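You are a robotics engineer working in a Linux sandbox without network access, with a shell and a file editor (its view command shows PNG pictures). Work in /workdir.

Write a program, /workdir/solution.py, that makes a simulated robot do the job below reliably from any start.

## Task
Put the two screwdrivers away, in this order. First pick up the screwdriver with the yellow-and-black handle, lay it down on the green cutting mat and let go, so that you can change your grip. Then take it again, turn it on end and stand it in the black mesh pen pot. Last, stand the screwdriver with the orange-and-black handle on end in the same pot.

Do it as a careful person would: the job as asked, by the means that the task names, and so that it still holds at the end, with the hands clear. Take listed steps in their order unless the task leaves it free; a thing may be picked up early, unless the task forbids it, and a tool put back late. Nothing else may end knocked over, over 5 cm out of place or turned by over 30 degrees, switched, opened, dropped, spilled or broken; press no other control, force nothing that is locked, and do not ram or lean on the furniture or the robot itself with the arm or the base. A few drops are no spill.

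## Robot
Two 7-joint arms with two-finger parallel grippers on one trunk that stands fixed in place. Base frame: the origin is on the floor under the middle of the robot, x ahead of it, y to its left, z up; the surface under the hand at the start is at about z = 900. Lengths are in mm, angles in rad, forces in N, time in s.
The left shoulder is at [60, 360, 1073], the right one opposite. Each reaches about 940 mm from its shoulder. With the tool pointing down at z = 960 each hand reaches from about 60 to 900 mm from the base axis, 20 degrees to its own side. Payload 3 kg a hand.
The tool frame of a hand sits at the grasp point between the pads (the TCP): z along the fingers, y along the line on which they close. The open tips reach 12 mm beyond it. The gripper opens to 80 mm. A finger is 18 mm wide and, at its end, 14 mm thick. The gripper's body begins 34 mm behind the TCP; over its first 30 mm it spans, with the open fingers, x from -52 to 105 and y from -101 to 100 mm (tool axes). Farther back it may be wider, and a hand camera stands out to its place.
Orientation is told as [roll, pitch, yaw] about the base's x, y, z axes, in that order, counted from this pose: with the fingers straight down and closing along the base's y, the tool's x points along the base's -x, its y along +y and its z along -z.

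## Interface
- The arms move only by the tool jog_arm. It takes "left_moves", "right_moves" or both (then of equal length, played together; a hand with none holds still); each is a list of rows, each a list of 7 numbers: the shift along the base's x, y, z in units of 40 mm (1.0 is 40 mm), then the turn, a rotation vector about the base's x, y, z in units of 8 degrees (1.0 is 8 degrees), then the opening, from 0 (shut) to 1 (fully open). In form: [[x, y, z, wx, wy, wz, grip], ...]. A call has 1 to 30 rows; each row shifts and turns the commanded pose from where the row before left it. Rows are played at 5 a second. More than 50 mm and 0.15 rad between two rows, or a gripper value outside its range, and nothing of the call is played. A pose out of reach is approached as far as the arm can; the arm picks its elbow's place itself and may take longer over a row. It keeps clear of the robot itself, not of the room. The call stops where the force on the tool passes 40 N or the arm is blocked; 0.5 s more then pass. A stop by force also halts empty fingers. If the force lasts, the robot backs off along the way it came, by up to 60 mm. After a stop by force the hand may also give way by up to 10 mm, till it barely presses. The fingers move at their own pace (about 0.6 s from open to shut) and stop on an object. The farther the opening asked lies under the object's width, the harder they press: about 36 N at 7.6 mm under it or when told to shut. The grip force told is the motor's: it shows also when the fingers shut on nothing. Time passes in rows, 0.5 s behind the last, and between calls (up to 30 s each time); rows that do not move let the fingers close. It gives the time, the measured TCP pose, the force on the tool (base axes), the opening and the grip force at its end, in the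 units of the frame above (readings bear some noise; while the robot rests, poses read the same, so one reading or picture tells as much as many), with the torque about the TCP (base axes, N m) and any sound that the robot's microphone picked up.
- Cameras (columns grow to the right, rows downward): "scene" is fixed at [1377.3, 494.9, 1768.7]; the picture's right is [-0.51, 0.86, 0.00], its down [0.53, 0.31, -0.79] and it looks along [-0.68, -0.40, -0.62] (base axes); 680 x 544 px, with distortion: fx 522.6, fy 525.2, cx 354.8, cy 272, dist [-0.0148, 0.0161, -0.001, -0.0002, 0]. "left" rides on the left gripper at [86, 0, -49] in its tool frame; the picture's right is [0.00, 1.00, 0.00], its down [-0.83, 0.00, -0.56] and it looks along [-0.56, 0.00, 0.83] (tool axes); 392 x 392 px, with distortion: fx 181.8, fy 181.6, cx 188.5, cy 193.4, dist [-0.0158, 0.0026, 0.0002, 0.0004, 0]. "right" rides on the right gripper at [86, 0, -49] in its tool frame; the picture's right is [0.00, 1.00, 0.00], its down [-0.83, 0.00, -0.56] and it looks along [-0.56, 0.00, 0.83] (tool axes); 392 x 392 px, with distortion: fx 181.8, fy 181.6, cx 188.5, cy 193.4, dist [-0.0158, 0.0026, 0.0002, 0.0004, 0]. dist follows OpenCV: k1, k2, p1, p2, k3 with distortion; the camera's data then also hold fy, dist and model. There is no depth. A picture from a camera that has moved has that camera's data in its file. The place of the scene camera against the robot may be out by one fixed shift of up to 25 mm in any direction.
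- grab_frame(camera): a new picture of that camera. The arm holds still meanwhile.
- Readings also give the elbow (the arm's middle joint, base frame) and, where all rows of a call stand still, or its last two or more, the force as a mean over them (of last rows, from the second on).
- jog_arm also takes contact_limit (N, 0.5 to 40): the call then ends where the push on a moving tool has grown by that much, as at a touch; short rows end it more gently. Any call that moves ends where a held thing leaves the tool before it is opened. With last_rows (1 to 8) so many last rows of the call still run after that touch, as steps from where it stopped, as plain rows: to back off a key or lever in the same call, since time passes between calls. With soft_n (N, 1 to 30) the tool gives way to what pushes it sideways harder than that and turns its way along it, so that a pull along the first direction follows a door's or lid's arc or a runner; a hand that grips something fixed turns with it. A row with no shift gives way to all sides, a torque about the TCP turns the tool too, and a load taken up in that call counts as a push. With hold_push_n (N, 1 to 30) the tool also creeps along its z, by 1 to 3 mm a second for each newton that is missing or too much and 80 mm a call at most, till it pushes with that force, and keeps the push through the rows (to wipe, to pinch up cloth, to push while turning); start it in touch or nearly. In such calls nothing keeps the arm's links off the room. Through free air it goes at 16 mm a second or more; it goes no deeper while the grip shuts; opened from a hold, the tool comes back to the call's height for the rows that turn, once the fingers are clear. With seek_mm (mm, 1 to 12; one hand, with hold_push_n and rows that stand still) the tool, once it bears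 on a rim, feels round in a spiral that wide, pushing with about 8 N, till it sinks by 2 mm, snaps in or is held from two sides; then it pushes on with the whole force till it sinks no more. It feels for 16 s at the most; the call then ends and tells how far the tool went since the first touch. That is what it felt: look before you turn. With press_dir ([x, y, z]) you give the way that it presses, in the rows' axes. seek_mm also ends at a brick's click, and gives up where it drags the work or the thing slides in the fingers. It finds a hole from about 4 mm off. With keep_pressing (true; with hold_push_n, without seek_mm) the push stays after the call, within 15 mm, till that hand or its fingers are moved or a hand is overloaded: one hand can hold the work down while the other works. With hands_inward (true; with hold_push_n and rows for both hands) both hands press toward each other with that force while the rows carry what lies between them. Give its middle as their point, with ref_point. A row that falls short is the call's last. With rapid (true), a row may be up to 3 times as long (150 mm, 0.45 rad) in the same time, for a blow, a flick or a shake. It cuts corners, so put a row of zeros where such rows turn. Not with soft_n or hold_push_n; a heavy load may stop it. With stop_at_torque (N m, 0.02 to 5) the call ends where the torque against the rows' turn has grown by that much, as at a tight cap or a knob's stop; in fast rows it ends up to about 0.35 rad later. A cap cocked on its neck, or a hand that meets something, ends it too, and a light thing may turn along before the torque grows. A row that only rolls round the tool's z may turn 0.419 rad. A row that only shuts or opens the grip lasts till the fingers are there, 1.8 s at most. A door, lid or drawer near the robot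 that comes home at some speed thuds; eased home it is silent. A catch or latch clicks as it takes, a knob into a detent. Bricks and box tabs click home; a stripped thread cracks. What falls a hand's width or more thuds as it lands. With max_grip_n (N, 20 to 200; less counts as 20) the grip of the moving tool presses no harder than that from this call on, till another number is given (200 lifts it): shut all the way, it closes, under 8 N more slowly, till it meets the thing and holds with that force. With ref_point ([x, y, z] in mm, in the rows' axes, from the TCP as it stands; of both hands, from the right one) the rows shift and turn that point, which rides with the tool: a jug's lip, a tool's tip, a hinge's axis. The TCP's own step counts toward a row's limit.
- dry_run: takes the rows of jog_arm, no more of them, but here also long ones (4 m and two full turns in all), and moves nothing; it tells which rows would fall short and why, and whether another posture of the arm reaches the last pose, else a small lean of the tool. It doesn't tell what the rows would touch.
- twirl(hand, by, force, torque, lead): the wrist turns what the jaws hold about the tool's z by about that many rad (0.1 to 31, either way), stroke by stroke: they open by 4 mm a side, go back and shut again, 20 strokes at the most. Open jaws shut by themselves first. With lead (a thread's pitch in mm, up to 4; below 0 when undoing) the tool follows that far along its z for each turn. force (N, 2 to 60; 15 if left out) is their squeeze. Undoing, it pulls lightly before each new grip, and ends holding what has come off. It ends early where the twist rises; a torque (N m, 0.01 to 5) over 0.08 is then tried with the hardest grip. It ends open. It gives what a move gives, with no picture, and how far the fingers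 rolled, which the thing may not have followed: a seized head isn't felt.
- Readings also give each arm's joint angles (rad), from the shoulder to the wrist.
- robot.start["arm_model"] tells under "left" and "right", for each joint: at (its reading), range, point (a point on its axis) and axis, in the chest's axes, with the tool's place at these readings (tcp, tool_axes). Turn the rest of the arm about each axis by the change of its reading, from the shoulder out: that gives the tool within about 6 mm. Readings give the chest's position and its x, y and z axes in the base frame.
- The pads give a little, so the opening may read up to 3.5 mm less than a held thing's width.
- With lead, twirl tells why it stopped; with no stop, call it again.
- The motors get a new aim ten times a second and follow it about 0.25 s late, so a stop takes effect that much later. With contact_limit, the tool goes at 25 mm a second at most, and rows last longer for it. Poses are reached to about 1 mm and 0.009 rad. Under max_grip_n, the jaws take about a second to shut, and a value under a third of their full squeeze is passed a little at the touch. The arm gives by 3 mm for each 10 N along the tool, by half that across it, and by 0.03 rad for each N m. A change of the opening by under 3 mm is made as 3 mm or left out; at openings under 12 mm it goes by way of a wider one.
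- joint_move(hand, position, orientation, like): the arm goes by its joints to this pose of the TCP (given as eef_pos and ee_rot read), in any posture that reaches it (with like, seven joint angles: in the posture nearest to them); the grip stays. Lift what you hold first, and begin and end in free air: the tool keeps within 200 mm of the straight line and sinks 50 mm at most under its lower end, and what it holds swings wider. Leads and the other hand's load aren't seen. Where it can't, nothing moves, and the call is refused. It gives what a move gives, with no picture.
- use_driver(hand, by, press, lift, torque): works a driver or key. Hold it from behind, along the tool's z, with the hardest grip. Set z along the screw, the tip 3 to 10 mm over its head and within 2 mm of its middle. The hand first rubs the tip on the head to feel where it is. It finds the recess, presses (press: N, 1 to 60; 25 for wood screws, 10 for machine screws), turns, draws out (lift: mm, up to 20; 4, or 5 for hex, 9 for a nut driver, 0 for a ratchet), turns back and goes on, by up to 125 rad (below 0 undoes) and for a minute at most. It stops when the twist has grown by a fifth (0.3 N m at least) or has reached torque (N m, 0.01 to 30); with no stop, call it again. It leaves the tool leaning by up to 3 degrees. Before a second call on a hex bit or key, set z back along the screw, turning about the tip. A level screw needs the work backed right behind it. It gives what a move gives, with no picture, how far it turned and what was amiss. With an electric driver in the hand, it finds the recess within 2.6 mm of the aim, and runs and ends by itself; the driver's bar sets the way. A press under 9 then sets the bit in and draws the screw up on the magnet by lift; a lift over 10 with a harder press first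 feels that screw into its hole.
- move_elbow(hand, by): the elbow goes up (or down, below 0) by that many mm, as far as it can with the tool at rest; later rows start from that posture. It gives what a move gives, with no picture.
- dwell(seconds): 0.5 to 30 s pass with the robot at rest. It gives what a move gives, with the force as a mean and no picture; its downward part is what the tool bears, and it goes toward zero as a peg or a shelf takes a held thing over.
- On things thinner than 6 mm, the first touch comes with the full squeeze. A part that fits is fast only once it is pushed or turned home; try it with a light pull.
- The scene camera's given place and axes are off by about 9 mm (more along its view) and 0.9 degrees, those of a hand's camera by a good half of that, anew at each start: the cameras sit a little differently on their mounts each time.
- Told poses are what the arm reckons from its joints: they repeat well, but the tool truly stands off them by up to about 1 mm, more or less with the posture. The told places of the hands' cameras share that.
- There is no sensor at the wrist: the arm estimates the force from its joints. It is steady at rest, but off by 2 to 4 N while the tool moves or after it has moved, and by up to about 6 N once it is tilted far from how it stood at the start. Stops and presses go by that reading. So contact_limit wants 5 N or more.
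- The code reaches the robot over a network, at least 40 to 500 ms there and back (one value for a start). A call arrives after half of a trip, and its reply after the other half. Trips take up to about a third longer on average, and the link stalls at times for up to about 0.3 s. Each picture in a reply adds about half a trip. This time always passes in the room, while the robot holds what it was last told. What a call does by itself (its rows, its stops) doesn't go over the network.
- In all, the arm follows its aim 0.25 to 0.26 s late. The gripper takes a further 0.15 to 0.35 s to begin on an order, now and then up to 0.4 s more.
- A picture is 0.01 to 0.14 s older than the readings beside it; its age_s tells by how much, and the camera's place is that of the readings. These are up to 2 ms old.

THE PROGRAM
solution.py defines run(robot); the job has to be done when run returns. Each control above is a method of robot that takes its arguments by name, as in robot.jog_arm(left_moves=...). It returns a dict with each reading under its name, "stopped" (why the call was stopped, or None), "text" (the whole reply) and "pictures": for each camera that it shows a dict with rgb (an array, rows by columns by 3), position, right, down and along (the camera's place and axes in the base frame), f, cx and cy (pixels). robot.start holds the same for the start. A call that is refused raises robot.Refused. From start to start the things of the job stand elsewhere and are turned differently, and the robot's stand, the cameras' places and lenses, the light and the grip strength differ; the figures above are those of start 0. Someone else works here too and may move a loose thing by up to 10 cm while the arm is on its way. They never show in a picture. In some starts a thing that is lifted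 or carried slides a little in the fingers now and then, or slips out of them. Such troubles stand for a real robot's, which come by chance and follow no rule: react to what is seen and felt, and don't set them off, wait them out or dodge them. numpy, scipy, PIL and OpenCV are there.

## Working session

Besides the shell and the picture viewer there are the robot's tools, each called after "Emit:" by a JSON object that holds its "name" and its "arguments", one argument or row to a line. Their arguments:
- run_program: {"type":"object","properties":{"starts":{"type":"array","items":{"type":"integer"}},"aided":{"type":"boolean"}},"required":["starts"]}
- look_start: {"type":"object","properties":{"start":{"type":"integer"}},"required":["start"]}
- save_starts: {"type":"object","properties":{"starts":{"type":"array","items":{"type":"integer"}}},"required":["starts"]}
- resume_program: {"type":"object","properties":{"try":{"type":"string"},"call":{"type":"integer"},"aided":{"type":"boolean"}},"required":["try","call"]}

Start 0 reads:
time_s: 0.0
left_eef_pos: [531.1, 212.8, 1283.6]
left_ee_rot: [0.0, 0.0, 0.0]
left_ft_force: [0.0, 0.0, 0.0]
left_ft_torque: [0.0, 0.0, 0.0]
left_width: 80.0
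left_grasp_force: 0.1
left_joint angles: [0.173, -0.185, 0.115, 1.73, 0.021, 1.595, 0.284]
left_elbow: [81.2, 347.0, 1399.1]
right_eef_pos: [515.9, -221.4, 1303.9]
right_ee_rot: [0.0, -0.002, 0.001]
right_ft_force: [0.0, 0.0, 0.0]
right_ft_torque: [0.0, 0.0, 0.0]
right_width: 80.0
right_grasp_force: 0.0
right_joint angles: [0.136, -0.222, 0.136, 1.714, 0.03, 1.646, 0.269]
right_elbow: [69.1, -348.0, 1399.1]
chest position: [-0.1, -0.0, 1073.0]
chest axes: [[1.0, -0.0002, 0.0], [0.0002, 1.0, 0.0], [0.0, 0.0, 1.0]]
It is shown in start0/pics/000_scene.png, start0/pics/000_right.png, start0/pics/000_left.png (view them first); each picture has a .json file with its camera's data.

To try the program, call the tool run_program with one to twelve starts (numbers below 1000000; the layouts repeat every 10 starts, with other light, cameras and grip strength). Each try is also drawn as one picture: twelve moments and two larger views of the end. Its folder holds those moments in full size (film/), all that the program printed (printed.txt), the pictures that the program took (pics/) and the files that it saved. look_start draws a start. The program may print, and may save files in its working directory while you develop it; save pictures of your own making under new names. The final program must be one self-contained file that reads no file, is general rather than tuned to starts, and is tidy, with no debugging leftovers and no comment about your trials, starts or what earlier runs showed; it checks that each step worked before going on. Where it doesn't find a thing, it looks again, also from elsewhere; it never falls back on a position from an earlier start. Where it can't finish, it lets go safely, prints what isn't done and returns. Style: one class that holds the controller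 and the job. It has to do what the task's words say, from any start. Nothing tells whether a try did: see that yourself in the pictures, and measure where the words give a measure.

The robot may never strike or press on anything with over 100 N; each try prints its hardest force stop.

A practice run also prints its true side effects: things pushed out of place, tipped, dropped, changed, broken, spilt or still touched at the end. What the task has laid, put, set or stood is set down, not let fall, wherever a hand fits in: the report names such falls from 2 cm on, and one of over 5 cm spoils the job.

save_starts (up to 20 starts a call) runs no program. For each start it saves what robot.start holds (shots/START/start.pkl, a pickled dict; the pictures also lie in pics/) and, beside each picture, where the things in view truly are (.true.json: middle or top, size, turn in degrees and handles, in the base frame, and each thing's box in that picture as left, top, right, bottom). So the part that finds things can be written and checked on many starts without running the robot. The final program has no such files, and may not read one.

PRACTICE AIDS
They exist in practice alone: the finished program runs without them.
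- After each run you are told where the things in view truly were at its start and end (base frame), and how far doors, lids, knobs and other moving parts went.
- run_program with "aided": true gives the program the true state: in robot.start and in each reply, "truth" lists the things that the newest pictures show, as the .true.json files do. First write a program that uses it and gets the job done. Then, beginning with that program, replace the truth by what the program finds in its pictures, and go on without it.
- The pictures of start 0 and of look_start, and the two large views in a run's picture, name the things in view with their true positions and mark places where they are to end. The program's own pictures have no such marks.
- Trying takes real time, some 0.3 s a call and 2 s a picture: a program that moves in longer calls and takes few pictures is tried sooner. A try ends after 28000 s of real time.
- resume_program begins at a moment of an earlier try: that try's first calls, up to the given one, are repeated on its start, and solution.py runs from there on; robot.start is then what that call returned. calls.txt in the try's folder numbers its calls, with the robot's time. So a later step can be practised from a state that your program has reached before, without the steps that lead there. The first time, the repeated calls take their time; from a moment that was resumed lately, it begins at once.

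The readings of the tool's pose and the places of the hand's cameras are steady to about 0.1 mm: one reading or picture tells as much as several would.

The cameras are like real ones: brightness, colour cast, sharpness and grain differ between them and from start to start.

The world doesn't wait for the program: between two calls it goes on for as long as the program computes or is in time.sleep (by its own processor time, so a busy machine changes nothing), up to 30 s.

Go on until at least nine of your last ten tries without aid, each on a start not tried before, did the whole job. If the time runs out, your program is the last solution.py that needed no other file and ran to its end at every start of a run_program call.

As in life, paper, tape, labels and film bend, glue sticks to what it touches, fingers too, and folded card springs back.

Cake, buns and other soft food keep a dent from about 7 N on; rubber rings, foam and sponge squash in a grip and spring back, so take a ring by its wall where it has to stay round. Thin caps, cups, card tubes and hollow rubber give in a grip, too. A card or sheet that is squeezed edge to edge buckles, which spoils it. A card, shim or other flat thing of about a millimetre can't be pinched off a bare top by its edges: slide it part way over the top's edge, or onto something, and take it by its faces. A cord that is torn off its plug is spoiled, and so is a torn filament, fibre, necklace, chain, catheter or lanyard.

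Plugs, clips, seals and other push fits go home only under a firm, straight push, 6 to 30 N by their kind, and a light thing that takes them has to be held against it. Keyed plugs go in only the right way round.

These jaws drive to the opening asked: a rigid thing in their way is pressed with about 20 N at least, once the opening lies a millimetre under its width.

```bash
cd /workdir && ls -laR . | head -50 && cat start0/pics/*.json; nproc; free -g; python3 -c "import cv2, scipy, numpy; print(cv2.__version__, scipy.__version__, numpy.__version__)"; python3 --version; pip list 2>/dev/null
```

```text
.:
total 16
drwxr-xr-x  4 agent agent 4096 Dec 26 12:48 .
drwxr-xr-x 22 root  root  4096 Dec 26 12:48 ..
drwxr-xr-x  2 agent agent 4096 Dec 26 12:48 pics
drwxr-xr-x  3 agent agent 4096 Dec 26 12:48 start0

./pics:
total 8
drwxr-xr-x 2 agent agent 4096 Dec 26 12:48 .
drwxr-xr-x 4 agent agent 4096 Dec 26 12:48 ..

./start0:
total 12
drwxr-xr-x 3 agent agent 4096 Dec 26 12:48 .
drwxr-xr-x 4 agent agent 4096 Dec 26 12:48 ..
drwxr-xr-x 2 agent agent 4096 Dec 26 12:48 pics

./start0/pics:
total 1124
drwxr-xr-x 2 agent agent   4096 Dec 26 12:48 .
drwxr-xr-x 3 agent agent   4096 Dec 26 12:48 ..
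-rw-r--r-- 1 agent agent    268 Jan  1  1970 000_left.json
-rw-r--r-- 1 agent agent 228663 Jan  1  1970 000_left.png
-rw-r--r-- 1 agent agent    273 Jan  1  1970 000_right.json
-rw-r--r-- 1 agent agent 223792 Jan  1  1970 000_right.png
-rw-r--r-- 1 agent agent    275 Jan  1  1970 000_scene.json
-rw-r--r-- 1 agent agent 673954 Jan  1  1970 000_scene.png
{"position": [446.0, 213.6, 1332.6], "right": [0.0011, 1.0, -0.0017], "down": [0.8271, -0.0, 0.562], "along": [0.562, -0.0021, -0.8271], "f": 181.8, "cx": 188.5, "cy": 193.4, "fy": 181.6, "dist": [-0.0158, 0.0026, 0.0002, 0.0004, 0], "model": "radial", "age_s": 0.018}{"position": [429.6, -220.8, 1352.4], "right": [0.0003, 1.0, -0.0013], "down": [0.8262, 0.0005, 0.5634], "along": [0.5634, -0.0013, -0.8262], "f": 181.8, "cx": 188.5, "cy": 193.4, "fy": 181.6, "dist": [-0.0158, 0.0026, 0.0002, 0.0004, 0], "model": "radial", "age_s": 0.024}{"position": [1377.3, 494.9, 1768.7], "right": [-0.5086, 0.861, 0.0], "down": [0.5298, 0.3129, -0.7883], "along": [-0.6787, -0.4009, -0.6153], "f": 522.6, "cx": 354.8, "cy": 272.0, "fy": 525.2, "dist": [-0.0148, 0.0161, -0.001, -0.0002, 0], "model": "radial", "age_s": 0.033}2
               total        used        free      shared  buff/cache   available
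Mem:               3           0           3           0           0           3
Swap:              0           0           0
4.12.0 1.16.1 2.3.5
Python 3.13.15
```

View /workdir/start0/pics/000_scene.png

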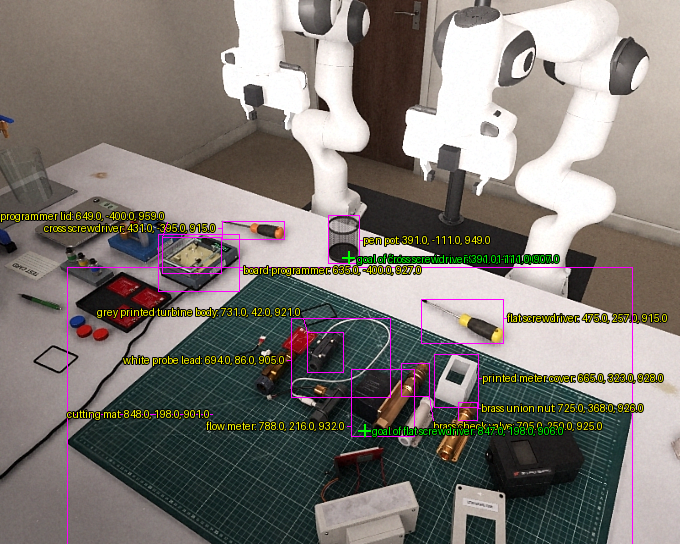

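View /workdir/start0/pics/000_right.png

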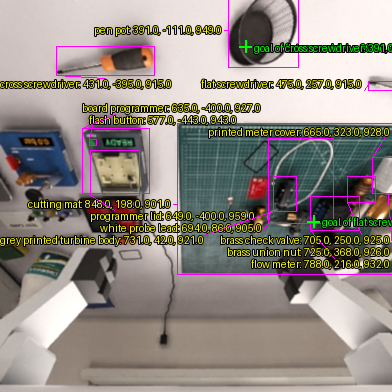

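View /workdir/start0/pics/000_left.png

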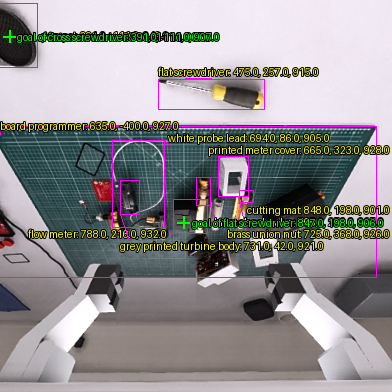

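Emit:
{"name": "save_starts", "arguments": {
  "starts": [0,1,2,3,4,5,6,7,8,9,10,11,12,13,14,15,16,17,18,19]
}}

```text
shots/0: start.pkl, pics/000_scene.true.json, pics/000_right.true.json, pics/000_left.true.json
shots/1: start.pkl, pics/000_scene.true.json, pics/000_right.true.json, pics/000_left.true.json
shots/2: start.pkl, pics/000_scene.true.json, pics/000_right.true.json, pics/000_left.true.json
shots/3: start.pkl, pics/000_scene.true.json, pics/000_right.true.json, pics/000_left.true.json
shots/4: start.pkl, pics/000_scene.true.json, pics/000_right.true.json, pics/000_left.true.json
shots/5: start.pkl, pics/000_scene.true.json, pics/000_right.true.json, pics/000_left.true.json
shots/6: start.pkl, pics/000_scene.true.json, pics/000_right.true.json, pics/000_left.true.json
shots/7: start.pkl, pics/000_scene.true.json, pics/000_right.true.json, pics/000_left.true.json
shots/8: start.pkl, pics/000_scene.true.json, pics/000_right.true.json, pics/000_left.true.json
shots/9: start.pkl, pics/000_scene.true.json, pics/000_right.true.json, pics/000_left.true.json
shots/10: start.pkl, pics/000_scene.true.json, pics/000_right.true.json, pics/000_left.true.json
shots/11: start.pkl, pics/000_scene.true.json, pics/000_right.true.json, pics/000_left.true.json
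shots/12: start.pkl, pics/000_scene.true.json, pics/000_right.true.json, pics/000_left.true.json
shots/13: start.pkl, pics/000_scene.true.json, pics/000_right.true.json, pics/000_left.true.json
shots/14: start.pkl, pics/000_scene.true.json, pics/000_right.true.json, pics/000_left.true.json
shots/15: start.pkl, pics/000_scene.true.json, pics/000_right.true.json, pics/000_left.true.json
shots/16: start.pkl, pics/000_scene.true.json, pics/000_right.true.json, pics/000_left.true.json
shots/17: start.pkl, pics/000_scene.true.json, pics/000_right.true.json, pics/000_left.true.json
shots/18: start.pkl, pics/000_scene.true.json, pics/000_right.true.json, pics/000_left.true.json
shots/19: start.pkl, pics/000_scene.true.json, pics/000_right.true.json, pics/000_left.true.json
```

```bash
cd /workdir && ls -la shots/0 shots/0/pics && cat shots/0/pics/000_scene.true.json && python3 -c "
import pickle
s=pickle.load(open('shots/0/start.pkl','rb'))
for k,v in s.items():
    if k=='pictures':
        for c,p in v.items(): print(c,{a:(b if a!='rgb' else b.shape) for a,b in p.items()})
    else: print(k,repr(v))
"
```

```text
shots/0:
total 2004
drwxr-xr-x  3 agent agent    4096 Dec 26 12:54 .
drwxr-xr-x 22 agent agent    4096 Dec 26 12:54 ..
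drwxr-xr-x  2 agent agent    4096 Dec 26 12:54 pics
-rw-r--r--  1 agent agent 2036677 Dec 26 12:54 start.pkl

shots/0/pics:
total 1104
drwxr-xr-x 2 agent agent   4096 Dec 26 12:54 .
drwxr-xr-x 3 agent agent   4096 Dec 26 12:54 ..
-rw-r--r-- 1 agent agent    268 Jan  1  1970 000_left.json
-rw-r--r-- 1 agent agent 214024 Jan  1  1970 000_left.png
-rw-r--r-- 1 agent agent   2489 Jan  1  1970 000_left.true.json
-rw-r--r-- 1 agent agent    273 Jan  1  1970 000_right.json
-rw-r--r-- 1 agent agent 205237 Jan  1  1970 000_right.png
-rw-r--r-- 1 agent agent   2572 Jan  1  1970 000_right.true.json
-rw-r--r-- 1 agent agent    275 Jan  1  1970 000_scene.json
-rw-r--r-- 1 agent agent 668070 Jan  1  1970 000_scene.png
-rw-r--r-- 1 agent agent   2552 Jan  1  1970 000_scene.true.json
{"time_s": 0.0, "things": [{"name": "flat screwdriver", "centre": [475.0, 257.0, 915.0], "size": [214.0, 34.0, 31.0], "yaw": -100.0, "tilt": 0, "foot_top_z": [900.0, 931.0], "handles": [[485.0, 316.0, 915.0]], "box": [421, 299, 503, 343]}, {"name": "cutting mat", "centre": [848.0, 198.0, 901.0], "size": [900.0, 608.0, 3.0], "yaw": -90.0, "tilt": 0, "foot_top_z": [900.0, 903.0], "box": [67, 267, 632, 559]}, {"name": "pen pot", "centre": [391.0, -111.0, 949.0], "size": [80.0, 80.0, 98.0], "yaw": 29.0, "tilt": 0, "foot_top_z": [900.0, 998.0], "box": [328, 215, 359, 263]}, {"name": "cross screwdriver", "centre": [431.0, -395.0, 915.0], "size": [204.0, 34.0, 31.0], "yaw": -82.0, "tilt": 0, "foot_top_z": [900.0, 931.0], "handles": [[423.0, -339.0, 915.0]], "box": [222, 221, 284, 239]}, {"name": "printed meter cover", "centre": [665.0, 323.0, 928.0], "size": [87.0, 64.0, 51.0], "yaw": 2.0, "tilt": 0, "foot_top_z": [903.0, 954.0], "box": [434, 354, 478, 407]}, {"name": "brass check valve", "centre": [705.0, 250.0,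 925.0], "size": [45.0, 35.0, 72.0], "yaw": 96.0, "tilt": 90, "foot_top_z": [903.0, 947.0], "box": [401, 363, 429, 396]}, {"name": "programmer lid", "centre": [649.0, -400.0, 959.0], "handles": [[593.0, -400.0, 960.0]], "moves": "turns", "axis": [0.0, 1.0, 0.0], "pivot": [704.0, -400.0, 956.0], "now": -0.0, "shut_open": [0.0, 105.0], "box": [162, 237, 221, 273]}, {"name": "flash button", "centre": [577.0, -443.0, 943.0], "handles": [[577.0, -443.0, 945.0]], "moves": "slides", "axis": [0.0, 0.0, -1.0], "now": -0.0, "shut_open": [0.0, 2.0]}, {"name": "white probe lead", "centre": [694.0, 86.0, 905.0], "corners": [[852.0, 62.0, 911.0], [595.0, 133.0, 905.0], [601.0, 43.0, 905.0], [844.0, 40.0, 905.0]], "top_z": 911.0, "box": [291, 318, 390, 397]}, {"name": "brass union nut", "centre": [725.0, 368.0, 926.0], "handles": [[726.0, 368.0, 926.0]], "moves": "turns", "axis": [1.0, -0.01, 0.0], "pivot": [726.0, 368.0, 926.0], "now": -0.0, "shut_open": [0.0, 360.0], "box": [458, 402, 477, 420]}, {"name": "flow meter", "centre": [788.0, 216.0, 932.0], "size": [58.0, 96.0, 120.0], "yaw": 62.0, "tilt": 90, "foot_top_z": [903.0, 960.0], "box": [351, 369, 414, 436]}, {"name": "board programmer", "centre": [635.0, -400.0, 927.0], "size": [124.0, 160.0, 55.0], "yaw": -90.0, "tilt": 0, "foot_top_z": [900.0, 955.0], "box": [158, 234, 239, 291]}, {"name": "grey printed turbine body", "centre": [731.0, 42.0, 921.0], "size": [36.0, 44.0, 100.0], "yaw": 97.0, "tilt": 90, "foot_top_z": [903.0, 939.0], "box": [307, 332, 343, 372]}]}stopped None
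text 'time_s: 0.0\nleft_eef_pos: [531.1, 212.8, 1283.6]\nleft_ee_rot: [0.0, 0.0, 0.0]\nleft_ft_force: [0.0, 0.0, 0.0]\nleft_ft_torque: [0.0, 0.0, 0.0]\nleft_width: 80.0\nleft_grasp_force: 0.1\nleft_joint angles: [0.173, -0.185, 0.115, 1.73, 0.021, 1.595, 0.284]\nleft_elbow: [81.2, 347.0, 1399.1]\nright_eef_pos: [515.9, -221.4, 1303.9]\nright_ee_rot: [0.0, -0.002, 0.001]\nright_ft_force: [0.0, 0.0, 0.0]\nright_ft_torque: [0.0, 0.0, 0.0]\nright_width: 80.0\nright_grasp_force: 0.0\nright_joint angles: [0.136, -0.222, 0.136, 1.714, 0.03, 1.646, 0.269]\nright_elbow: [69.1, -348.0, 1399.1]\nchest position: [-0.1, -0.0, 1073.0]\nchest axes: [[1.0, -0.0002, 0.0], [0.0002, 1.0, 0.0], [0.0, 0.0, 1.0]]'
time_s 0.0
left_eef_pos [531.1, 212.8, 1283.6]
left_ee_rot [0.0, 0.0, 0.0]
left_ft_force [0.0, 0.0, 0.0]
left_ft_torque [0.0, 0.0, 0.0]
left_width 80.0
left_grasp_force 0.1
left_joint angles [0.173, -0.185, 0.115, 1.73, 0.021, 1.595, 0.284]
left_elbow [81.2, 347.0, 1399.1]
right_eef_pos [515.9, -221.4, 1303.9]
right_ee_rot [0.0, -0.002, 0.001]
right_ft_force [0.0, 0.0, 0.0]
right_ft_torque [0.0, 0.0, 0.0]
right_width 80.0
right_grasp_force 0.0
right_joint angles [0.136, -0.222, 0.136, 1.714, 0.03, 1.646, 0.269]
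right_elbow [69.1, -348.0, 1399.1]
chest position [-0.1, -0.0, 1073.0]
chest axes [[1.0, -0.0002, 0.0], [0.0002, 1.0, 0.0], [0.0, 0.0, 1.0]]
scene {'position': array([1377.3,  494.9, 1768.7]), 'right': array([-0.5086,  0.861 ,  0.    ]), 'down': array([ 0.5298,  0.3129, -0.7883]), 'along': array([-0.6787, -0.4009, -0.6153]), 'f': 522.6, 'cx': 354.8, 'cy': 272.0, 'fy': 525.2, 'dist': array([-0.0148,  0.0161, -0.001 , -0.0002,  0.    ]), 'model': 'radial', 'age_s': 0.033, 'rgb': (544, 680, 3)}
right {'position': array([ 429.6, -220.8, 1352.4]), 'right': array([ 3.0e-04,  1.0e+00, -1.3e-03]), 'down': array([8.262e-01, 5.000e-04, 5.634e-01]), 'along': array([ 0.5634, -0.0013, -0.8262]), 'f': 181.8, 'cx': 188.5, 'cy': 193.4, 'fy': 181.6, 'dist': array([-0.0158,  0.0026,  0.0002,  0.0004,  0.    ]), 'model': 'radial', 'age_s': 0.024, 'rgb': (392, 392, 3)}
left {'position': array([ 446. ,  213.6, 1332.6]), 'right': array([ 0.0011,  1.    , -0.0017]), 'down': array([ 0.8271, -0.    ,  0.562 ]), 'along': array([ 0.562 , -0.0021, -0.8271]), 'f': 181.8, 'cx': 188.5, 'cy': 193.4, 'fy': 181.6, 'dist': array([-0.0158,  0.0026,  0.0002,  0.0004,  0.    ]), 'model': 'radial', 'age_s': 0.018, 'rgb': (392, 392, 3)}
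arm_model {'left': {'at': [0.17209, -0.18413, 0.11449, 1.7291, 0.02112, 1.59558, 0.28536], 'range': [[-2.86234, 2.86234], [-1.72788, 1.72788], [-2.86234, 2.86234], [0.10472, 3.03687], [-2.86234, 2.86234], [-0.57596, 3.12414], [-3.64774, 2.07694]], 'point': [[60.0, 360.0, 0.0], [60.0, 360.0, 0.0], [3.0, 369.9, 310.7], [80.7, 346.8, 325.7], [446.7, 237.7, 417.6], [446.7, 237.7, 417.6], [531.1, 213.0, 310.6]], 'axis': [[0.0, 0.0, -1.0], [0.1713, 0.9852, 0.0], [0.1805, -0.0314, -0.9831], [0.2808, 0.9595, 0.0209], [-0.9593, 0.2813, -0.0248], [0.2814, 0.9596, -0.0001], [0.0, 0.0001, 1.0]], 'slides': [False, False, False, False, False, False, False], 'tcp': [531.1, 212.9, 210.6], 'tool_axes': [[-1.0, -0.0001, 0.0], [-0.0001, 1.0, -0.0001], [0.0, -0.0001, -1.0]]}, 'right': {'at': [0.13544, -0.22148, 0.13544, 1.71374, 0.02967, 1.64602, 0.26843], 'range': [[-2.86234, 2.86234], [-1.72788, 1.72788], [-2.86234, 2.86234], [0.10472, 3.03687], [-2.86234, 2.86234], [-0.57596, 3.12414], [-3.64774, 2.07694]], 'point': [[60.0, -360.0, 0.0], [60.0, -360.0, 0.0], [-8.8, -369.4, 308.3], [68.7, -347.6, 326.2], [431.0, -244.8, 437.8], [431.0, -244.8, 437.8], [516.0, -221.3, 331.0]], 'axis': [[0.0, 0.0, 1.0], [-0.1349, 0.9909, 0.0], [-0.2177, -0.0296, 0.9756], [-0.2642, 0.964, -0.0297], [0.961, 0.2658, 0.0765], [-0.2665, 0.9638, -0.0002], [0.0014, 0.0002, -1.0]], 'slides': [False, False, False, False, False, False, False], 'tcp': [516.1, -221.3, 231.0], 'tool_axes': [[-1.0, -0.0013, -0.0014], [-0.0013, 1.0, 0.0002], [0.0014, 0.0002, -1.0]]}}
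```

```bash
cd /workdir && mkdir -p view && python3 -c "
import cv2, numpy as np
for name,ids in (('a',[0,1,2,3]),('b',[4,5,6,7]),('c',[8,9,10,11])):
    ims=[cv2.imread(f'shots/{i}/pics/000_scene.png') for i in ids]
    for im,i in zip(ims,ids): cv2.putText(im,str(i),(10,30),0,1,(0,255,255),2)
    cv2.imwrite(f'view/scene_{name}.png',np.vstack([np.hstack(ims[:2]),np.hstack(ims[2:])]))
"
```

```text
(no output)
```

View /workdir/view/scene_a.png

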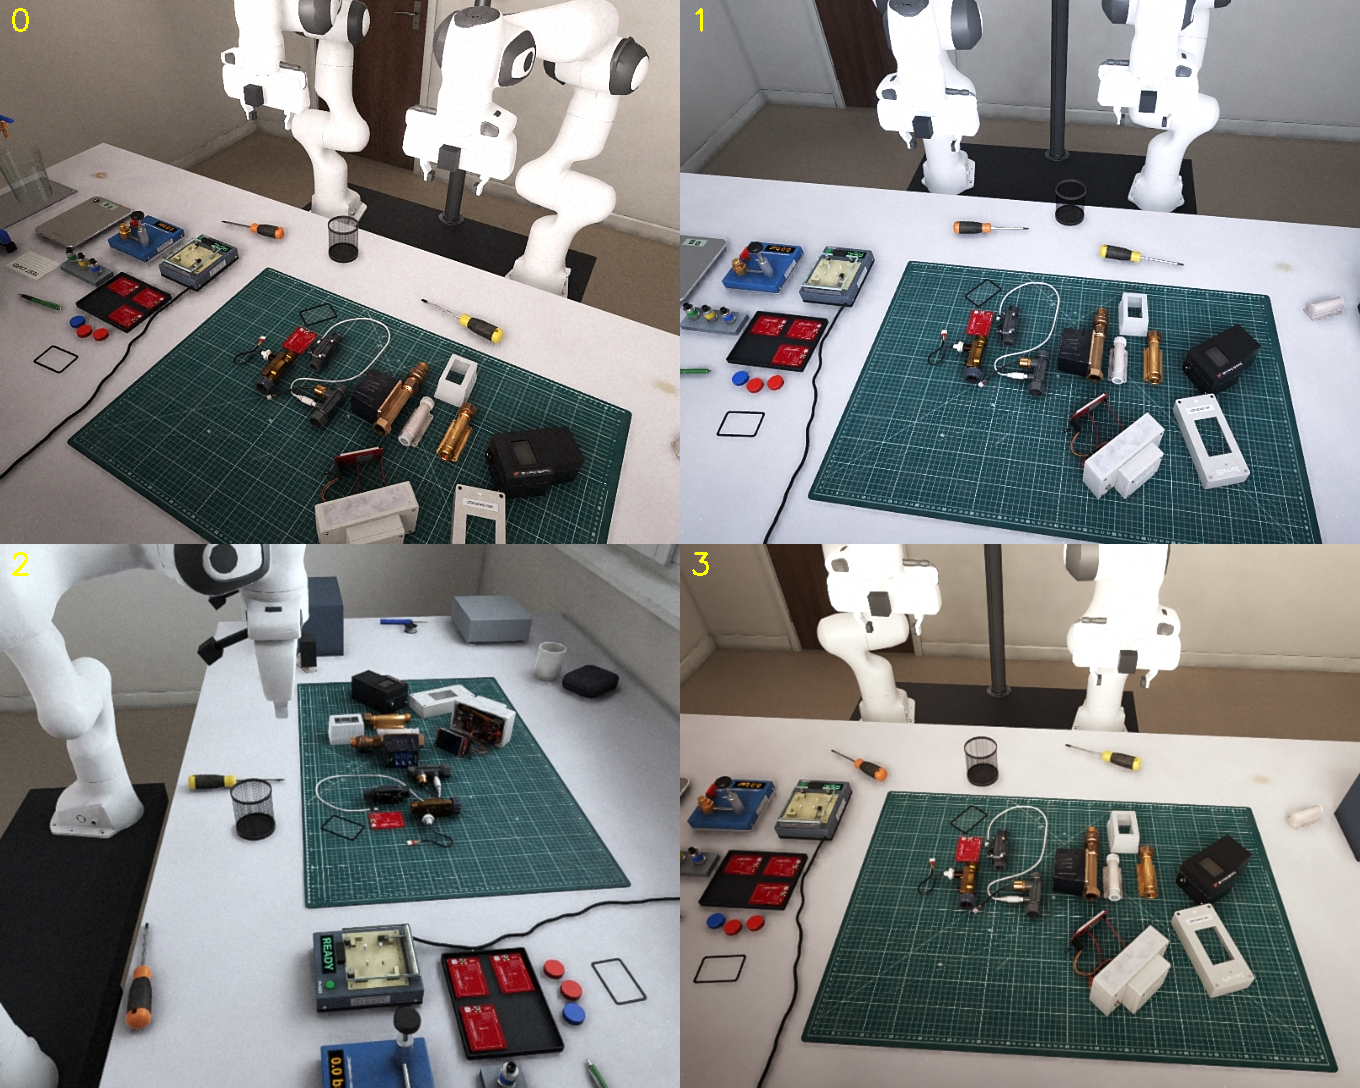

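View /workdir/view/scene_b.png

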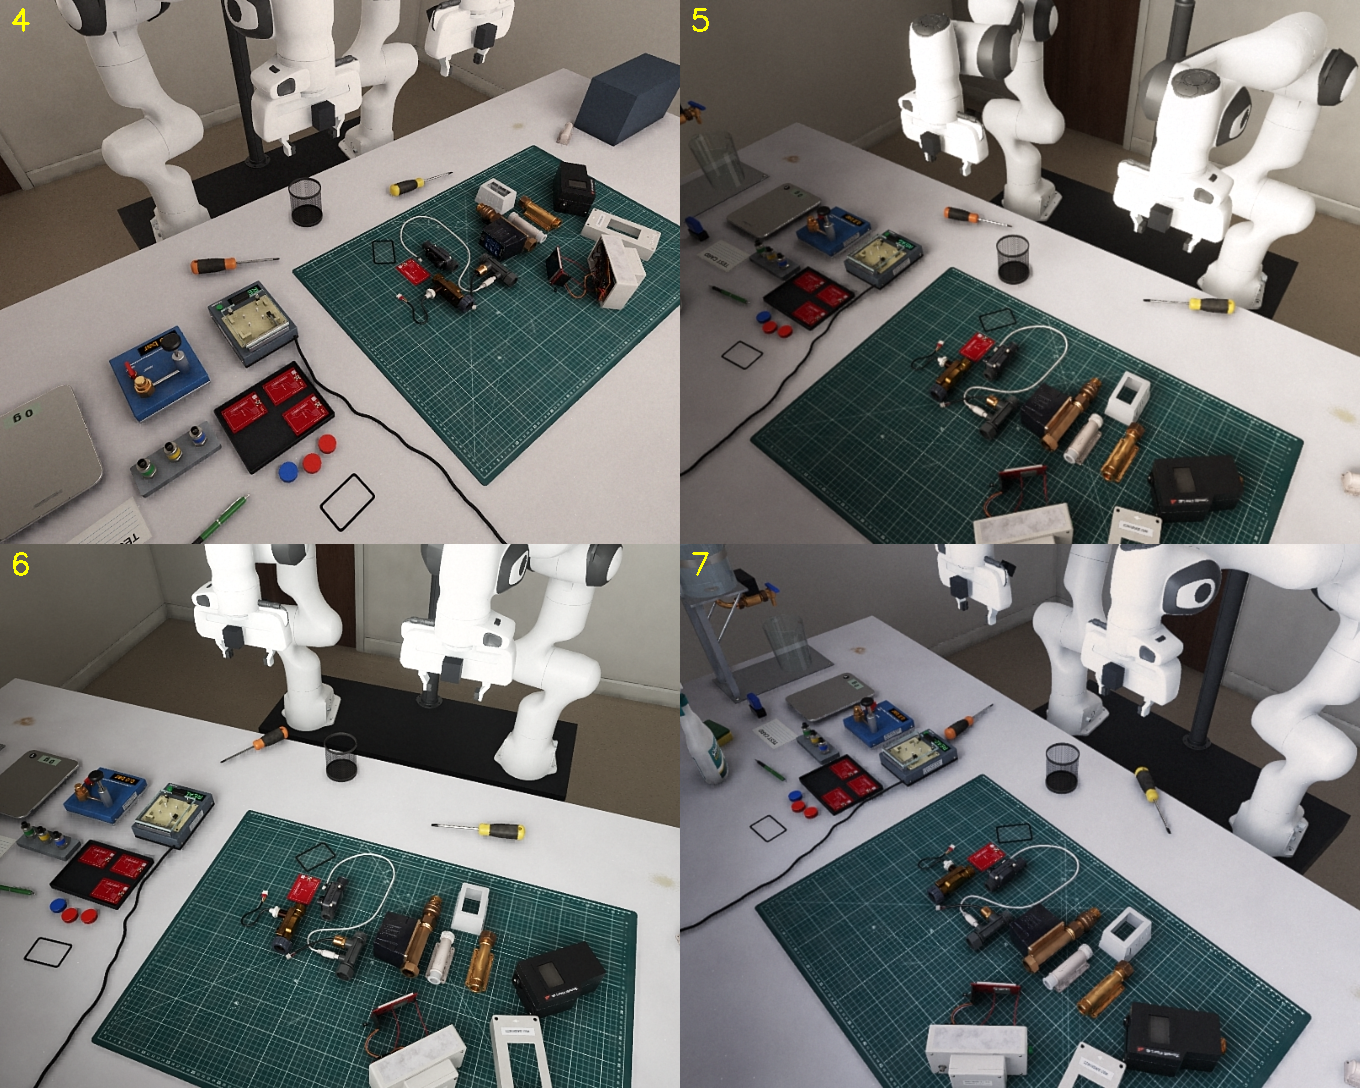

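View /workdir/view/scene_c.png

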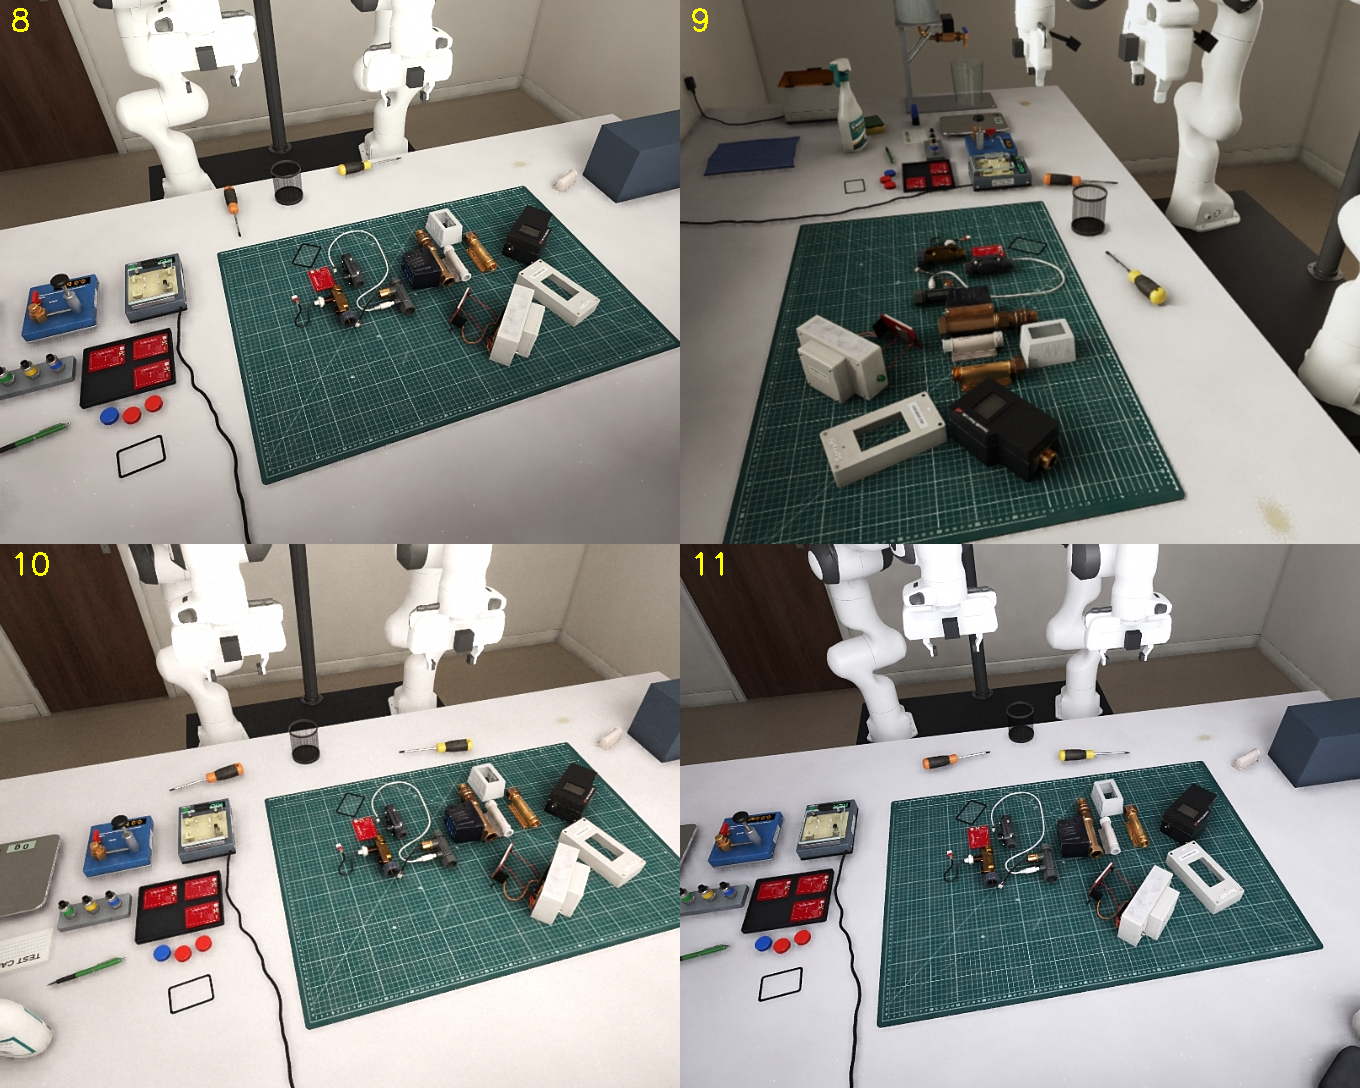

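```bash
cd /workdir && python3 -c "
import json,pickle
for i in range(20):
    T={}
    for c in ('scene','left','right'):
        for t in json.load(open(f'shots/{i}/pics/000_{c}.true.json'))['things']: T[t['name']]=t
    s=pickle.load(open(f'shots/{i}/start.pkl','rb'))
    print(i, 'L',s['left_eef_pos'],'R',s['right_eef_pos'], 'cam',s['pictures']['scene']['position'], s['chest position'])
    for n in ('flat screwdriver','cross screwdriver','pen pot','cutting mat'):
        t=T.get(n)
        print('    ',n,t and (t['centre'],t['size'],t['yaw'],t.get('handles'),t['foot_top_z']))
"
```

```text
0 L [531.1, 212.8, 1283.6] R [515.9, -221.4, 1303.9] cam [1377.3  494.9 1768.7] [-0.1, -0.0, 1073.0]
     flat screwdriver ([475.0, 257.0, 915.0], [214.0, 34.0, 31.0], -100.0, [[485.0, 316.0, 915.0]], [900.0, 931.0])
     cross screwdriver ([431.0, -395.0, 915.0], [204.0, 34.0, 31.0], -82.0, [[423.0, -339.0, 915.0]], [900.0, 931.0])
     pen pot ([391.0, -111.0, 949.0], [80.0, 80.0, 98.0], 29.0, None, [900.0, 998.0])
     cutting mat ([848.0, 198.0, 901.0], [900.0, 608.0, 3.0], -90.0, None, [900.0, 903.0])
1 L [465.5, 247.6, 1271.5] R [578.9, -186.4, 1250.1] cam [1512.7  163.7 1884.1] [0.1, 0.1, 1073.0]
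     flat screwdriver ([513.0, 292.0, 915.0], [214.0, 34.0, 31.0], 87.0, [[510.0, 232.0, 915.0]], [900.0, 931.0])
     cross screwdriver ([452.0, -112.0, 915.0], [204.0, 34.0, 31.0], 100.0, [[462.0, -168.0, 915.0]], [900.0, 931.0])
     pen pot ([365.0, 93.0, 949.0], [80.0, 80.0, 98.0], -14.0, None, [900.0, 998.0])
     cutting mat ([898.0, 148.0, 901.0], [900.0, 608.0, 3.0], -90.0, None, [900.0, 903.0])
2 L [492.5, 328.8, 1218.6] R [529.0, -77.2, 1278.6] cam [ 566.1 -841.4 1666.3] [0.1, -0.0, 1073.0]
     flat screwdriver ([400.0, 239.0, 915.0], [214.0, 34.0, 31.0], 3.0, [[340.0, 236.0, 915.0]], [900.0, 931.0])
     cross screwdriver ([286.0, -266.0, 915.0], [204.0, 34.0, 31.0], 98.0, [[294.0, -322.0, 915.0]], [900.0, 931.0])
     pen pot ([448.0, 80.0, 949.0], [80.0, 80.0, 98.0], 42.0, None, [900.0, 998.0])
     cutting mat ([848.0, 298.0, 901.0], [900.0, 608.0, 3.0], -90.0, None, [900.0, 903.0])
3 L [541.7, 333.8, 1239.5] R [514.7, -120.0, 1318.9] cam [1455.   193.8 1803.7] [0.1, 0.1, 1073.0]
     flat screwdriver ([379.0, 337.0, 915.0], [214.0, 34.0, 31.0], -113.0, [[403.0, 392.0, 915.0]], [900.0, 931.0])
     cross screwdriver ([454.0, -306.0, 915.0], [204.0, 34.0, 31.0], -121.0, [[483.0, -258.0, 915.0]], [900.0, 931.0])
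     pen pot ([472.0, 27.0, 949.0], [80.0, 80.0, 98.0], 5.0, None, [900.0, 998.0])
     cutting mat ([848.0, 248.0, 901.0], [900.0, 608.0, 3.0], -90.0, None, [900.0, 903.0])
4 L [554.2, 161.3, 1303.7] R [539.8, -198.2, 1255.4] cam [1159.4 -572.7 1716.6] [0.1, -0.0, 1073.1]
     flat screwdriver ([433.0, 226.0, 915.0], [214.0, 34.0, 31.0], 83.0, [[426.0, 166.0, 915.0]], [900.0, 931.0])
     cross screwdriver ([403.0, -346.0, 915.0], [204.0, 34.0, 31.0], 65.0, [[379.0, -397.0, 915.0]], [900.0, 931.0])
     pen pot ([355.0, -115.0, 949.0], [80.0, 80.0, 98.0], 101.0, None, [900.0, 998.0])
     cutting mat ([798.0, 198.0, 901.0], [900.0, 608.0, 3.0], -90.0, None, [900.0, 903.0])
5 L [542.6, 289.8, 1251.6] R [572.5, -191.6, 1249.4] cam [1295.8  519.6 1876.3] [-0.1, -0.1, 1072.9]
     flat screwdriver ([333.0, 316.0, 915.0], [214.0, 34.0, 31.0], -65.0, [[308.0, 371.0, 915.0]], [900.0, 931.0])
     cross screwdriver ([355.0, -312.0, 915.0], [204.0, 34.0, 31.0], 109.0, [[373.0, -366.0, 915.0]], [900.0, 931.0])
     pen pot ([475.0, -101.0, 949.0], [80.0, 80.0, 98.0], -113.0, None, [900.0, 998.0])
     cutting mat ([848.0, 198.0, 901.0], [900.0, 608.0, 3.0], -90.0, None, [900.0, 903.0])
6 L [570.6, 199.9, 1299.2] R [551.2, -238.5, 1274.0] cam [1469.3  355.2 1911.3] [-0.1, 0.0, 1073.1]
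     flat screwdriver ([531.0, 289.0, 915.0], [214.0, 34.0, 31.0], -80.0, [[521.0, 348.0, 915.0]], [900.0, 931.0])
     cross screwdriver ([432.0, -343.0, 915.0], [204.0, 34.0, 31.0], -35.0, [[386.0, -311.0, 915.0]], [900.0, 931.0])
     pen pot ([438.0, -86.0, 949.0], [80.0, 80.0, 98.0], -29.0, None, [900.0, 998.0])
     cutting mat ([948.0, 198.0, 901.0], [900.0, 608.0, 3.0], -90.0, None, [900.0, 903.0])
7 L [461.5, 150.1, 1254.0] R [482.0, -255.8, 1294.0] cam [1195.3  690.4 1835.5] [-0.1, -0.2, 1072.8]
     flat screwdriver ([314.0, 171.0, 915.0], [214.0, 34.0, 31.0], 58.0, [[282.0, 120.0, 915.0]], [900.0, 931.0])
     cross screwdriver ([423.0, -399.0, 915.0], [204.0, 34.0, 31.0], -168.0, [[478.0, -387.0, 915.0]], [900.0, 931.0])
     pen pot ([424.0, -36.0, 949.0], [80.0, 80.0, 98.0], -122.0, None, [900.0, 998.0])
     cutting mat ([848.0, 248.0, 901.0], [900.0, 608.0, 3.0], -90.0, None, [900.0, 903.0])
8 L [532.2, 198.1, 1228.6] R [511.0, -224.5, 1315.7] cam [1495.5 -249.4 1729.7] [-0.1, -0.0, 1073.2]
     flat screwdriver ([302.0, 202.0, 915.0], [214.0, 34.0, 31.0], 96.0, [[308.0, 142.0, 915.0]], [900.0, 931.0])
     cross screwdriver ([403.0, -234.0, 915.0], [204.0, 34.0, 31.0], 0.0, [[346.0, -234.0, 915.0]], [900.0, 931.0])
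     pen pot ([371.0, -73.0, 949.0], [80.0, 80.0, 98.0], -94.0, None, [900.0, 998.0])
     cutting mat ([848.0, 148.0, 901.0], [900.0, 608.0, 3.0], -90.0, None, [900.0, 903.0])
9 L [457.8, 159.6, 1314.2] R [551.8, -309.1, 1210.4] cam [ 848.2 1083.3 1621. ] [-0.1, 0.1, 1073.0]
     flat screwdriver ([437.0, 129.0, 915.0], [214.0, 34.0, 31.0], -77.0, [[424.0, 188.0, 915.0]], [900.0, 931.0])
     cross screwdriver ([419.0, -328.0, 915.0], [204.0, 34.0, 31.0], 168.0, [[474.0, -340.0, 915.0]], [900.0, 931.0])
     pen pot ([468.0, -93.0, 949.0], [80.0, 80.0, 98.0], -87.0, None, [900.0, 998.0])
     cutting mat ([848.0, 198.0, 901.0], [900.0, 608.0, 3.0], -90.0, None, [900.0, 903.0])
10 L [611.0, 200.4, 1255.9] R [608.9, -250.7, 1300.0] cam [1456.  -230.9 1739.8] [0.1, 0.1, 1072.9]
     flat screwdriver ([475.0, 257.0, 915.0], [214.0, 34.0, 31.0], -100.0, [[485.0, 316.0, 915.0]], [900.0, 931.0])
     cross screwdriver ([431.0, -395.0, 915.0], [204.0, 34.0, 31.0], -82.0, [[423.0, -339.0, 915.0]], [900.0, 931.0])
     pen pot ([391.0, -111.0, 949.0], [80.0, 80.0, 98.0], 29.0, None, [900.0, 998.0])
     cutting mat ([848.0, 198.0, 901.0], [900.0, 608.0, 3.0], -90.0, None, [900.0, 903.0])
11 L [551.4, 333.3, 1231.3] R [543.2, -68.4, 1293.9] cam [1552.4  -49.8 1810.6] [0.0, 0.0, 1073.0]
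     flat screwdriver ([513.0, 292.0, 915.0], [214.0, 34.0, 31.0], 87.0, [[510.0, 232.0, 915.0]], [900.0, 931.0])
     cross screwdriver ([452.0, -112.0, 915.0], [204.0, 34.0, 31.0], 100.0, [[462.0, -168.0, 915.0]], [900.0, 931.0])
     pen pot ([365.0, 93.0, 949.0], [80.0, 80.0, 98.0], -14.0, None, [900.0, 998.0])
     cutting mat ([898.0, 148.0, 901.0], [900.0, 608.0, 3.0], -90.0, None, [900.0, 903.0])
12 L [478.3, 271.3, 1265.3] R [471.8, -113.1, 1309.1] cam [1246.2 -350.2 1924.6] [0.1, -0.0, 1073.1]
     flat screwdriver ([400.0, 239.0, 915.0], [214.0, 34.0, 31.0], 3.0, [[340.0, 236.0, 915.0]], [900.0, 931.0])
     cross screwdriver ([286.0, -266.0, 915.0], [204.0, 34.0, 31.0], 98.0, [[294.0, -322.0, 915.0]], [900.0, 931.0])
     pen pot ([448.0, 80.0, 949.0], [80.0, 80.0, 98.0], 42.0, None, [900.0, 998.0])
     cutting mat ([848.0, 298.0, 901.0], [900.0, 608.0, 3.0], -90.0, None, [900.0, 903.0])
13 L [524.9, 283.8, 1251.1] R [528.1, -191.5, 1226.6] cam [1156.3 -274.  1948.6] [-0.0, -0.1, 1073.0]
     flat screwdriver ([379.0, 337.0, 915.0], [214.0, 34.0, 31.0], -113.0, [[403.0, 392.0, 915.0]], [900.0, 931.0])
     cross screwdriver ([454.0, -306.0, 915.0], [204.0, 34.0, 31.0], -121.0, [[483.0, -258.0, 915.0]], [900.0, 931.0])
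     pen pot ([472.0, 27.0, 949.0], [80.0, 80.0, 98.0], 5.0, None, [900.0, 998.0])
     cutting mat ([848.0, 248.0, 901.0], [900.0, 608.0, 3.0], -90.0, None, [900.0, 903.0])
14 L [553.5, 253.5, 1231.0] R [481.8, -238.9, 1255.3] cam [1344.  -121.2 1839.5] [-0.2, 0.1, 1072.9]
     flat screwdriver ([433.0, 226.0, 915.0], [214.0, 34.0, 31.0], 83.0, [[426.0, 166.0, 915.0]], [900.0, 931.0])
     cross screwdriver ([403.0, -346.0, 915.0], [204.0, 34.0, 31.0], 65.0, [[379.0, -397.0, 915.0]], [900.0, 931.0])
     pen pot ([355.0, -115.0, 949.0], [80.0, 80.0, 98.0], 101.0, None, [900.0, 998.0])
     cutting mat ([798.0, 198.0, 901.0], [900.0, 608.0, 3.0], -90.0, None, [900.0, 903.0])
15 L [539.3, 312.8, 1279.0] R [602.8, -269.1, 1234.3] cam [1425.  1071.5 1842.1] [0.0, -0.0, 1073.1]
     flat screwdriver ([333.0, 316.0, 915.0], [214.0, 34.0, 31.0], -65.0, [[307.0, 371.0, 915.0]], [900.0, 931.0])
     cross screwdriver ([355.0, -312.0, 915.0], [204.0, 34.0, 31.0], 109.0, [[373.0, -365.0, 915.0]], [900.0, 931.0])
     pen pot ([475.0, -101.0, 949.0], [80.0, 80.0, 98.0], -113.0, None, [900.0, 998.0])
     cutting mat ([848.0, 198.0, 901.0], [900.0, 608.0, 3.0], -90.0, None, [900.0, 903.0])
16 L [573.8, 199.6, 1246.2] R [521.4, -214.4, 1282.9] cam [1331.1 -318.  1948.6] [-0.1, -0.0, 1073.2]
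     flat screwdriver ([531.0, 289.0, 915.0], [214.0, 34.0, 31.0], -80.0, [[521.0, 348.0, 915.0]], [900.0, 931.0])
     cross screwdriver ([432.0, -343.0, 915.0], [204.0, 34.0, 31.0], -35.0, [[386.0, -311.0, 915.0]], [900.0, 931.0])
     pen pot ([438.0, -86.0, 949.0], [80.0, 80.0, 98.0], -29.0, None, [900.0, 998.0])
     cutting mat ([948.0, 198.0, 901.0], [900.0, 608.0, 3.0], -90.0, None, [900.0, 903.0])
17 L [544.5, 261.5, 1254.8] R [536.9, -262.1, 1263.9] cam [1018.9  908.9 1751. ] [0.0, 0.1, 1073.0]
     flat screwdriver ([314.0, 171.0, 915.0], [214.0, 34.0, 31.0], 58.0, [[282.0, 120.0, 915.0]], [900.0, 931.0])
     cross screwdriver ([423.0, -399.0, 915.0], [204.0, 34.0, 31.0], -168.0, [[478.0, -387.0, 915.0]], [900.0, 931.0])
     pen pot ([424.0, -36.0, 949.0], [80.0, 80.0, 98.0], -122.0, None, [900.0, 998.0])
     cutting mat ([848.0, 248.0, 901.0], [900.0, 608.0, 3.0], -90.0, None, [900.0, 903.0])
18 L [608.0, 303.7, 1238.0] R [476.1, -246.7, 1275.4] cam [1401.9  224.5 1943.6] [-0.0, 0.1, 1073.0]
     flat screwdriver ([302.0, 202.0, 915.0], [214.0, 34.0, 31.0], 96.0, [[308.0, 142.0, 915.0]], [900.0, 931.0])
     cross screwdriver ([403.0, -234.0, 915.0], [204.0, 34.0, 31.0], 0.0, [[346.0, -234.0, 915.0]], [900.0, 931.0])
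     pen pot ([371.0, -73.0, 949.0], [80.0, 80.0, 98.0], -94.0, None, [900.0, 998.0])
     cutting mat ([848.0, 148.0, 901.0], [900.0, 608.0, 3.0], -90.0, None, [900.0, 903.0])
19 L [595.2, 201.5, 1259.0] R [502.7, -207.6, 1218.2] cam [1512.2 -275.5 1653.2] [-0.1, -0.1, 1073.0]
     flat screwdriver ([437.0, 129.0, 915.0], [214.0, 34.0, 31.0], -77.0, [[424.0, 188.0, 915.0]], [900.0, 931.0])
     cross screwdriver ([419.0, -328.0, 915.0], [204.0, 34.0, 31.0], 168.0, [[474.0, -340.0, 915.0]], [900.0, 931.0])
     pen pot ([468.0, -93.0, 949.0], [80.0, 80.0, 98.0], -87.0, None, [900.0, 998.0])
     cutting mat ([848.0, 198.0, 901.0], [900.0, 608.0, 3.0], -90.0, None, [900.0, 903.0])
```

```bash
cd /workdir && cat > util.py <<'EOF'
import numpy as np, cv2, pickle, json
def project(p, P):
    P=np.asarray(P,float); d=P-np.asarray(p['position'])
    z=d@np.asarray(p['along']); x=d@np.asarray(p['right'])/z; y=d@np.asarray(p['down'])/z
    k1,k2,p1,p2,k3=p['dist']; r2=x*x+y*y; g=1+k1*r2+k2*r2*r2+k3*r2**3
    xd=x*g+2*p1*x*y+p2*(r2+2*x*x); yd=y*g+p1*(r2+2*y*y)+2*p2*x*y
    return np.stack([p['f']*xd+p['cx'],p['fy']*yd+p['cy']],-1),z
def ortho(p,x0,x1,y0,y1,z,res=1.0):
    xs=np.arange(x1,x0,-res); ys=np.arange(y1,y0,-res)
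    X,Y=np.meshgrid(xs,ys,indexing='ij')
    uv,d=project(p,np.stack([X,Y,np.full_like(X,z)],-1))
    uv[d<=0]=-10
    return cv2.remap(p['rgb'],uv[...,0].astype('f4'),uv[...,1].astype('f4'),cv2.INTER_CUBIC)
def load(i): return pickle.load(open(f'shots/{i}/start.pkl','rb'))
def truth(i):
    T={}
    for c in ('scene','left','right'):
        for t in json.load(open(f'shots/{i}/pics/000_{c}.true.json'))['things']: T[t['name']]=t
    return T
def loadpic(path):
    p=json.load(open(path.replace('.png','.json'))); p={k:(np.array(v) if isinstance(v,list) else v) for k,v in p.items()}
    p['rgb']=cv2.imread(path)[...,::-1].copy(); return p
EOF
python3 -c "
from util import *
s=load(18)
im=ortho(s['pictures']['scene'],200,1200,-560,760,903)[...,::-1].copy()
for x in range(200,1200,100): cv2.putText(im,str(x),(0,1200-x),0,.5,(0,0,255),1)
for y in range(-500,760,100): cv2.putText(im,'|'+str(y),(760-y-2,990),0,.5,(0,0,255),1)
cv2.imwrite('view/o.png',im)
import itertools
for i in range(10):
    T=truth(i); m=np.array(T['cutting mat']['centre'])
    print(i,{k:(np.array(v['centre'])-m)[:2].tolist() for k,v in T.items() if 'screwd' not in k and k!='pen pot' and k!='cutting mat' and k in ('flow meter','printed meter cover','white probe lead','board programmer','grey printed turbine body')}, [k for k in T if k not in truth(0)])
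"
```

```text
0 {'printed meter cover': [-183.0, 125.0], 'white probe lead': [-154.0, -112.0], 'flow meter': [-60.0, 18.0], 'board programmer': [-213.0, -598.0], 'grey printed turbine body': [-117.0, -156.0]} []
1 {'printed meter cover': [-183.0, 125.0], 'grey printed turbine body': [-117.0, -156.0], 'board programmer': [-213.0, -598.0], 'white probe lead': [-154.0, -112.0]} ['display lens', 'circuit board', 'four-pin plug', 'white pressure sensor', 'four-core sensor lead']
2 {'printed meter cover': [-183.0, 125.0], 'white probe lead': [-154.0, -112.0], 'flow meter': [-60.0, 19.0], 'grey printed turbine body': [-117.0, -155.0], 'board programmer': [-213.0, -598.0]} ['display lens', 'white printed meter body', 'flanged brass meter body']
3 {'printed meter cover': [-183.0, 125.0], 'flow meter': [-60.0, 18.0], 'white probe lead': [-154.0, -112.0], 'grey printed turbine body': [-117.0, -156.0]} ['white printed meter body', 'flanged brass meter body', 'logger rocker switch', 'pressure logger', 'display lens']
4 {'board programmer': [-213.0, -598.0], 'printed meter cover': [-183.0, 125.0], 'white probe lead': [-154.0, -112.0], 'grey printed turbine body': [-117.0, -156.0], 'flow meter': [-60.0, 18.0]} ['display lens', 'four-pin plug', 'circuit board', 'white pressure sensor']
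5 {'printed meter cover': [-183.0, 125.0], 'board programmer': [-213.0, -598.0], 'flow meter': [-60.0, 18.0]} ['display lens', 'four-pin plug', 'circuit board', 'white printed meter body', 'flanged brass meter body']
6 {'board programmer': [-213.0, -598.0], 'printed meter cover': [-183.0, 125.0]} []
7 {'board programmer': [-213.0, -598.0], 'white probe lead': [-154.0, -112.0], 'grey printed turbine body': [-117.0, -156.0], 'printed meter cover': [-183.0, 125.0]} ['display lens', 'hand pump plunger']
8 {'printed meter cover': [-183.0, 125.0], 'flow meter': [-60.0, 18.0], 'white probe lead': [-154.0, -112.0], 'grey printed turbine body': [-117.0, -156.0]} ['white printed meter body', 'flanged brass meter body', 'logger rocker switch', 'display lens', 'grey sensor manifold']
9 {'board programmer': [-213.0, -598.0]} ['hand pump plunger', 'circuit board', 'display lens', 'air proof tester', 'brass port plug', 'four-pin plug', 'red vent tap', 'antistatic tray']
```

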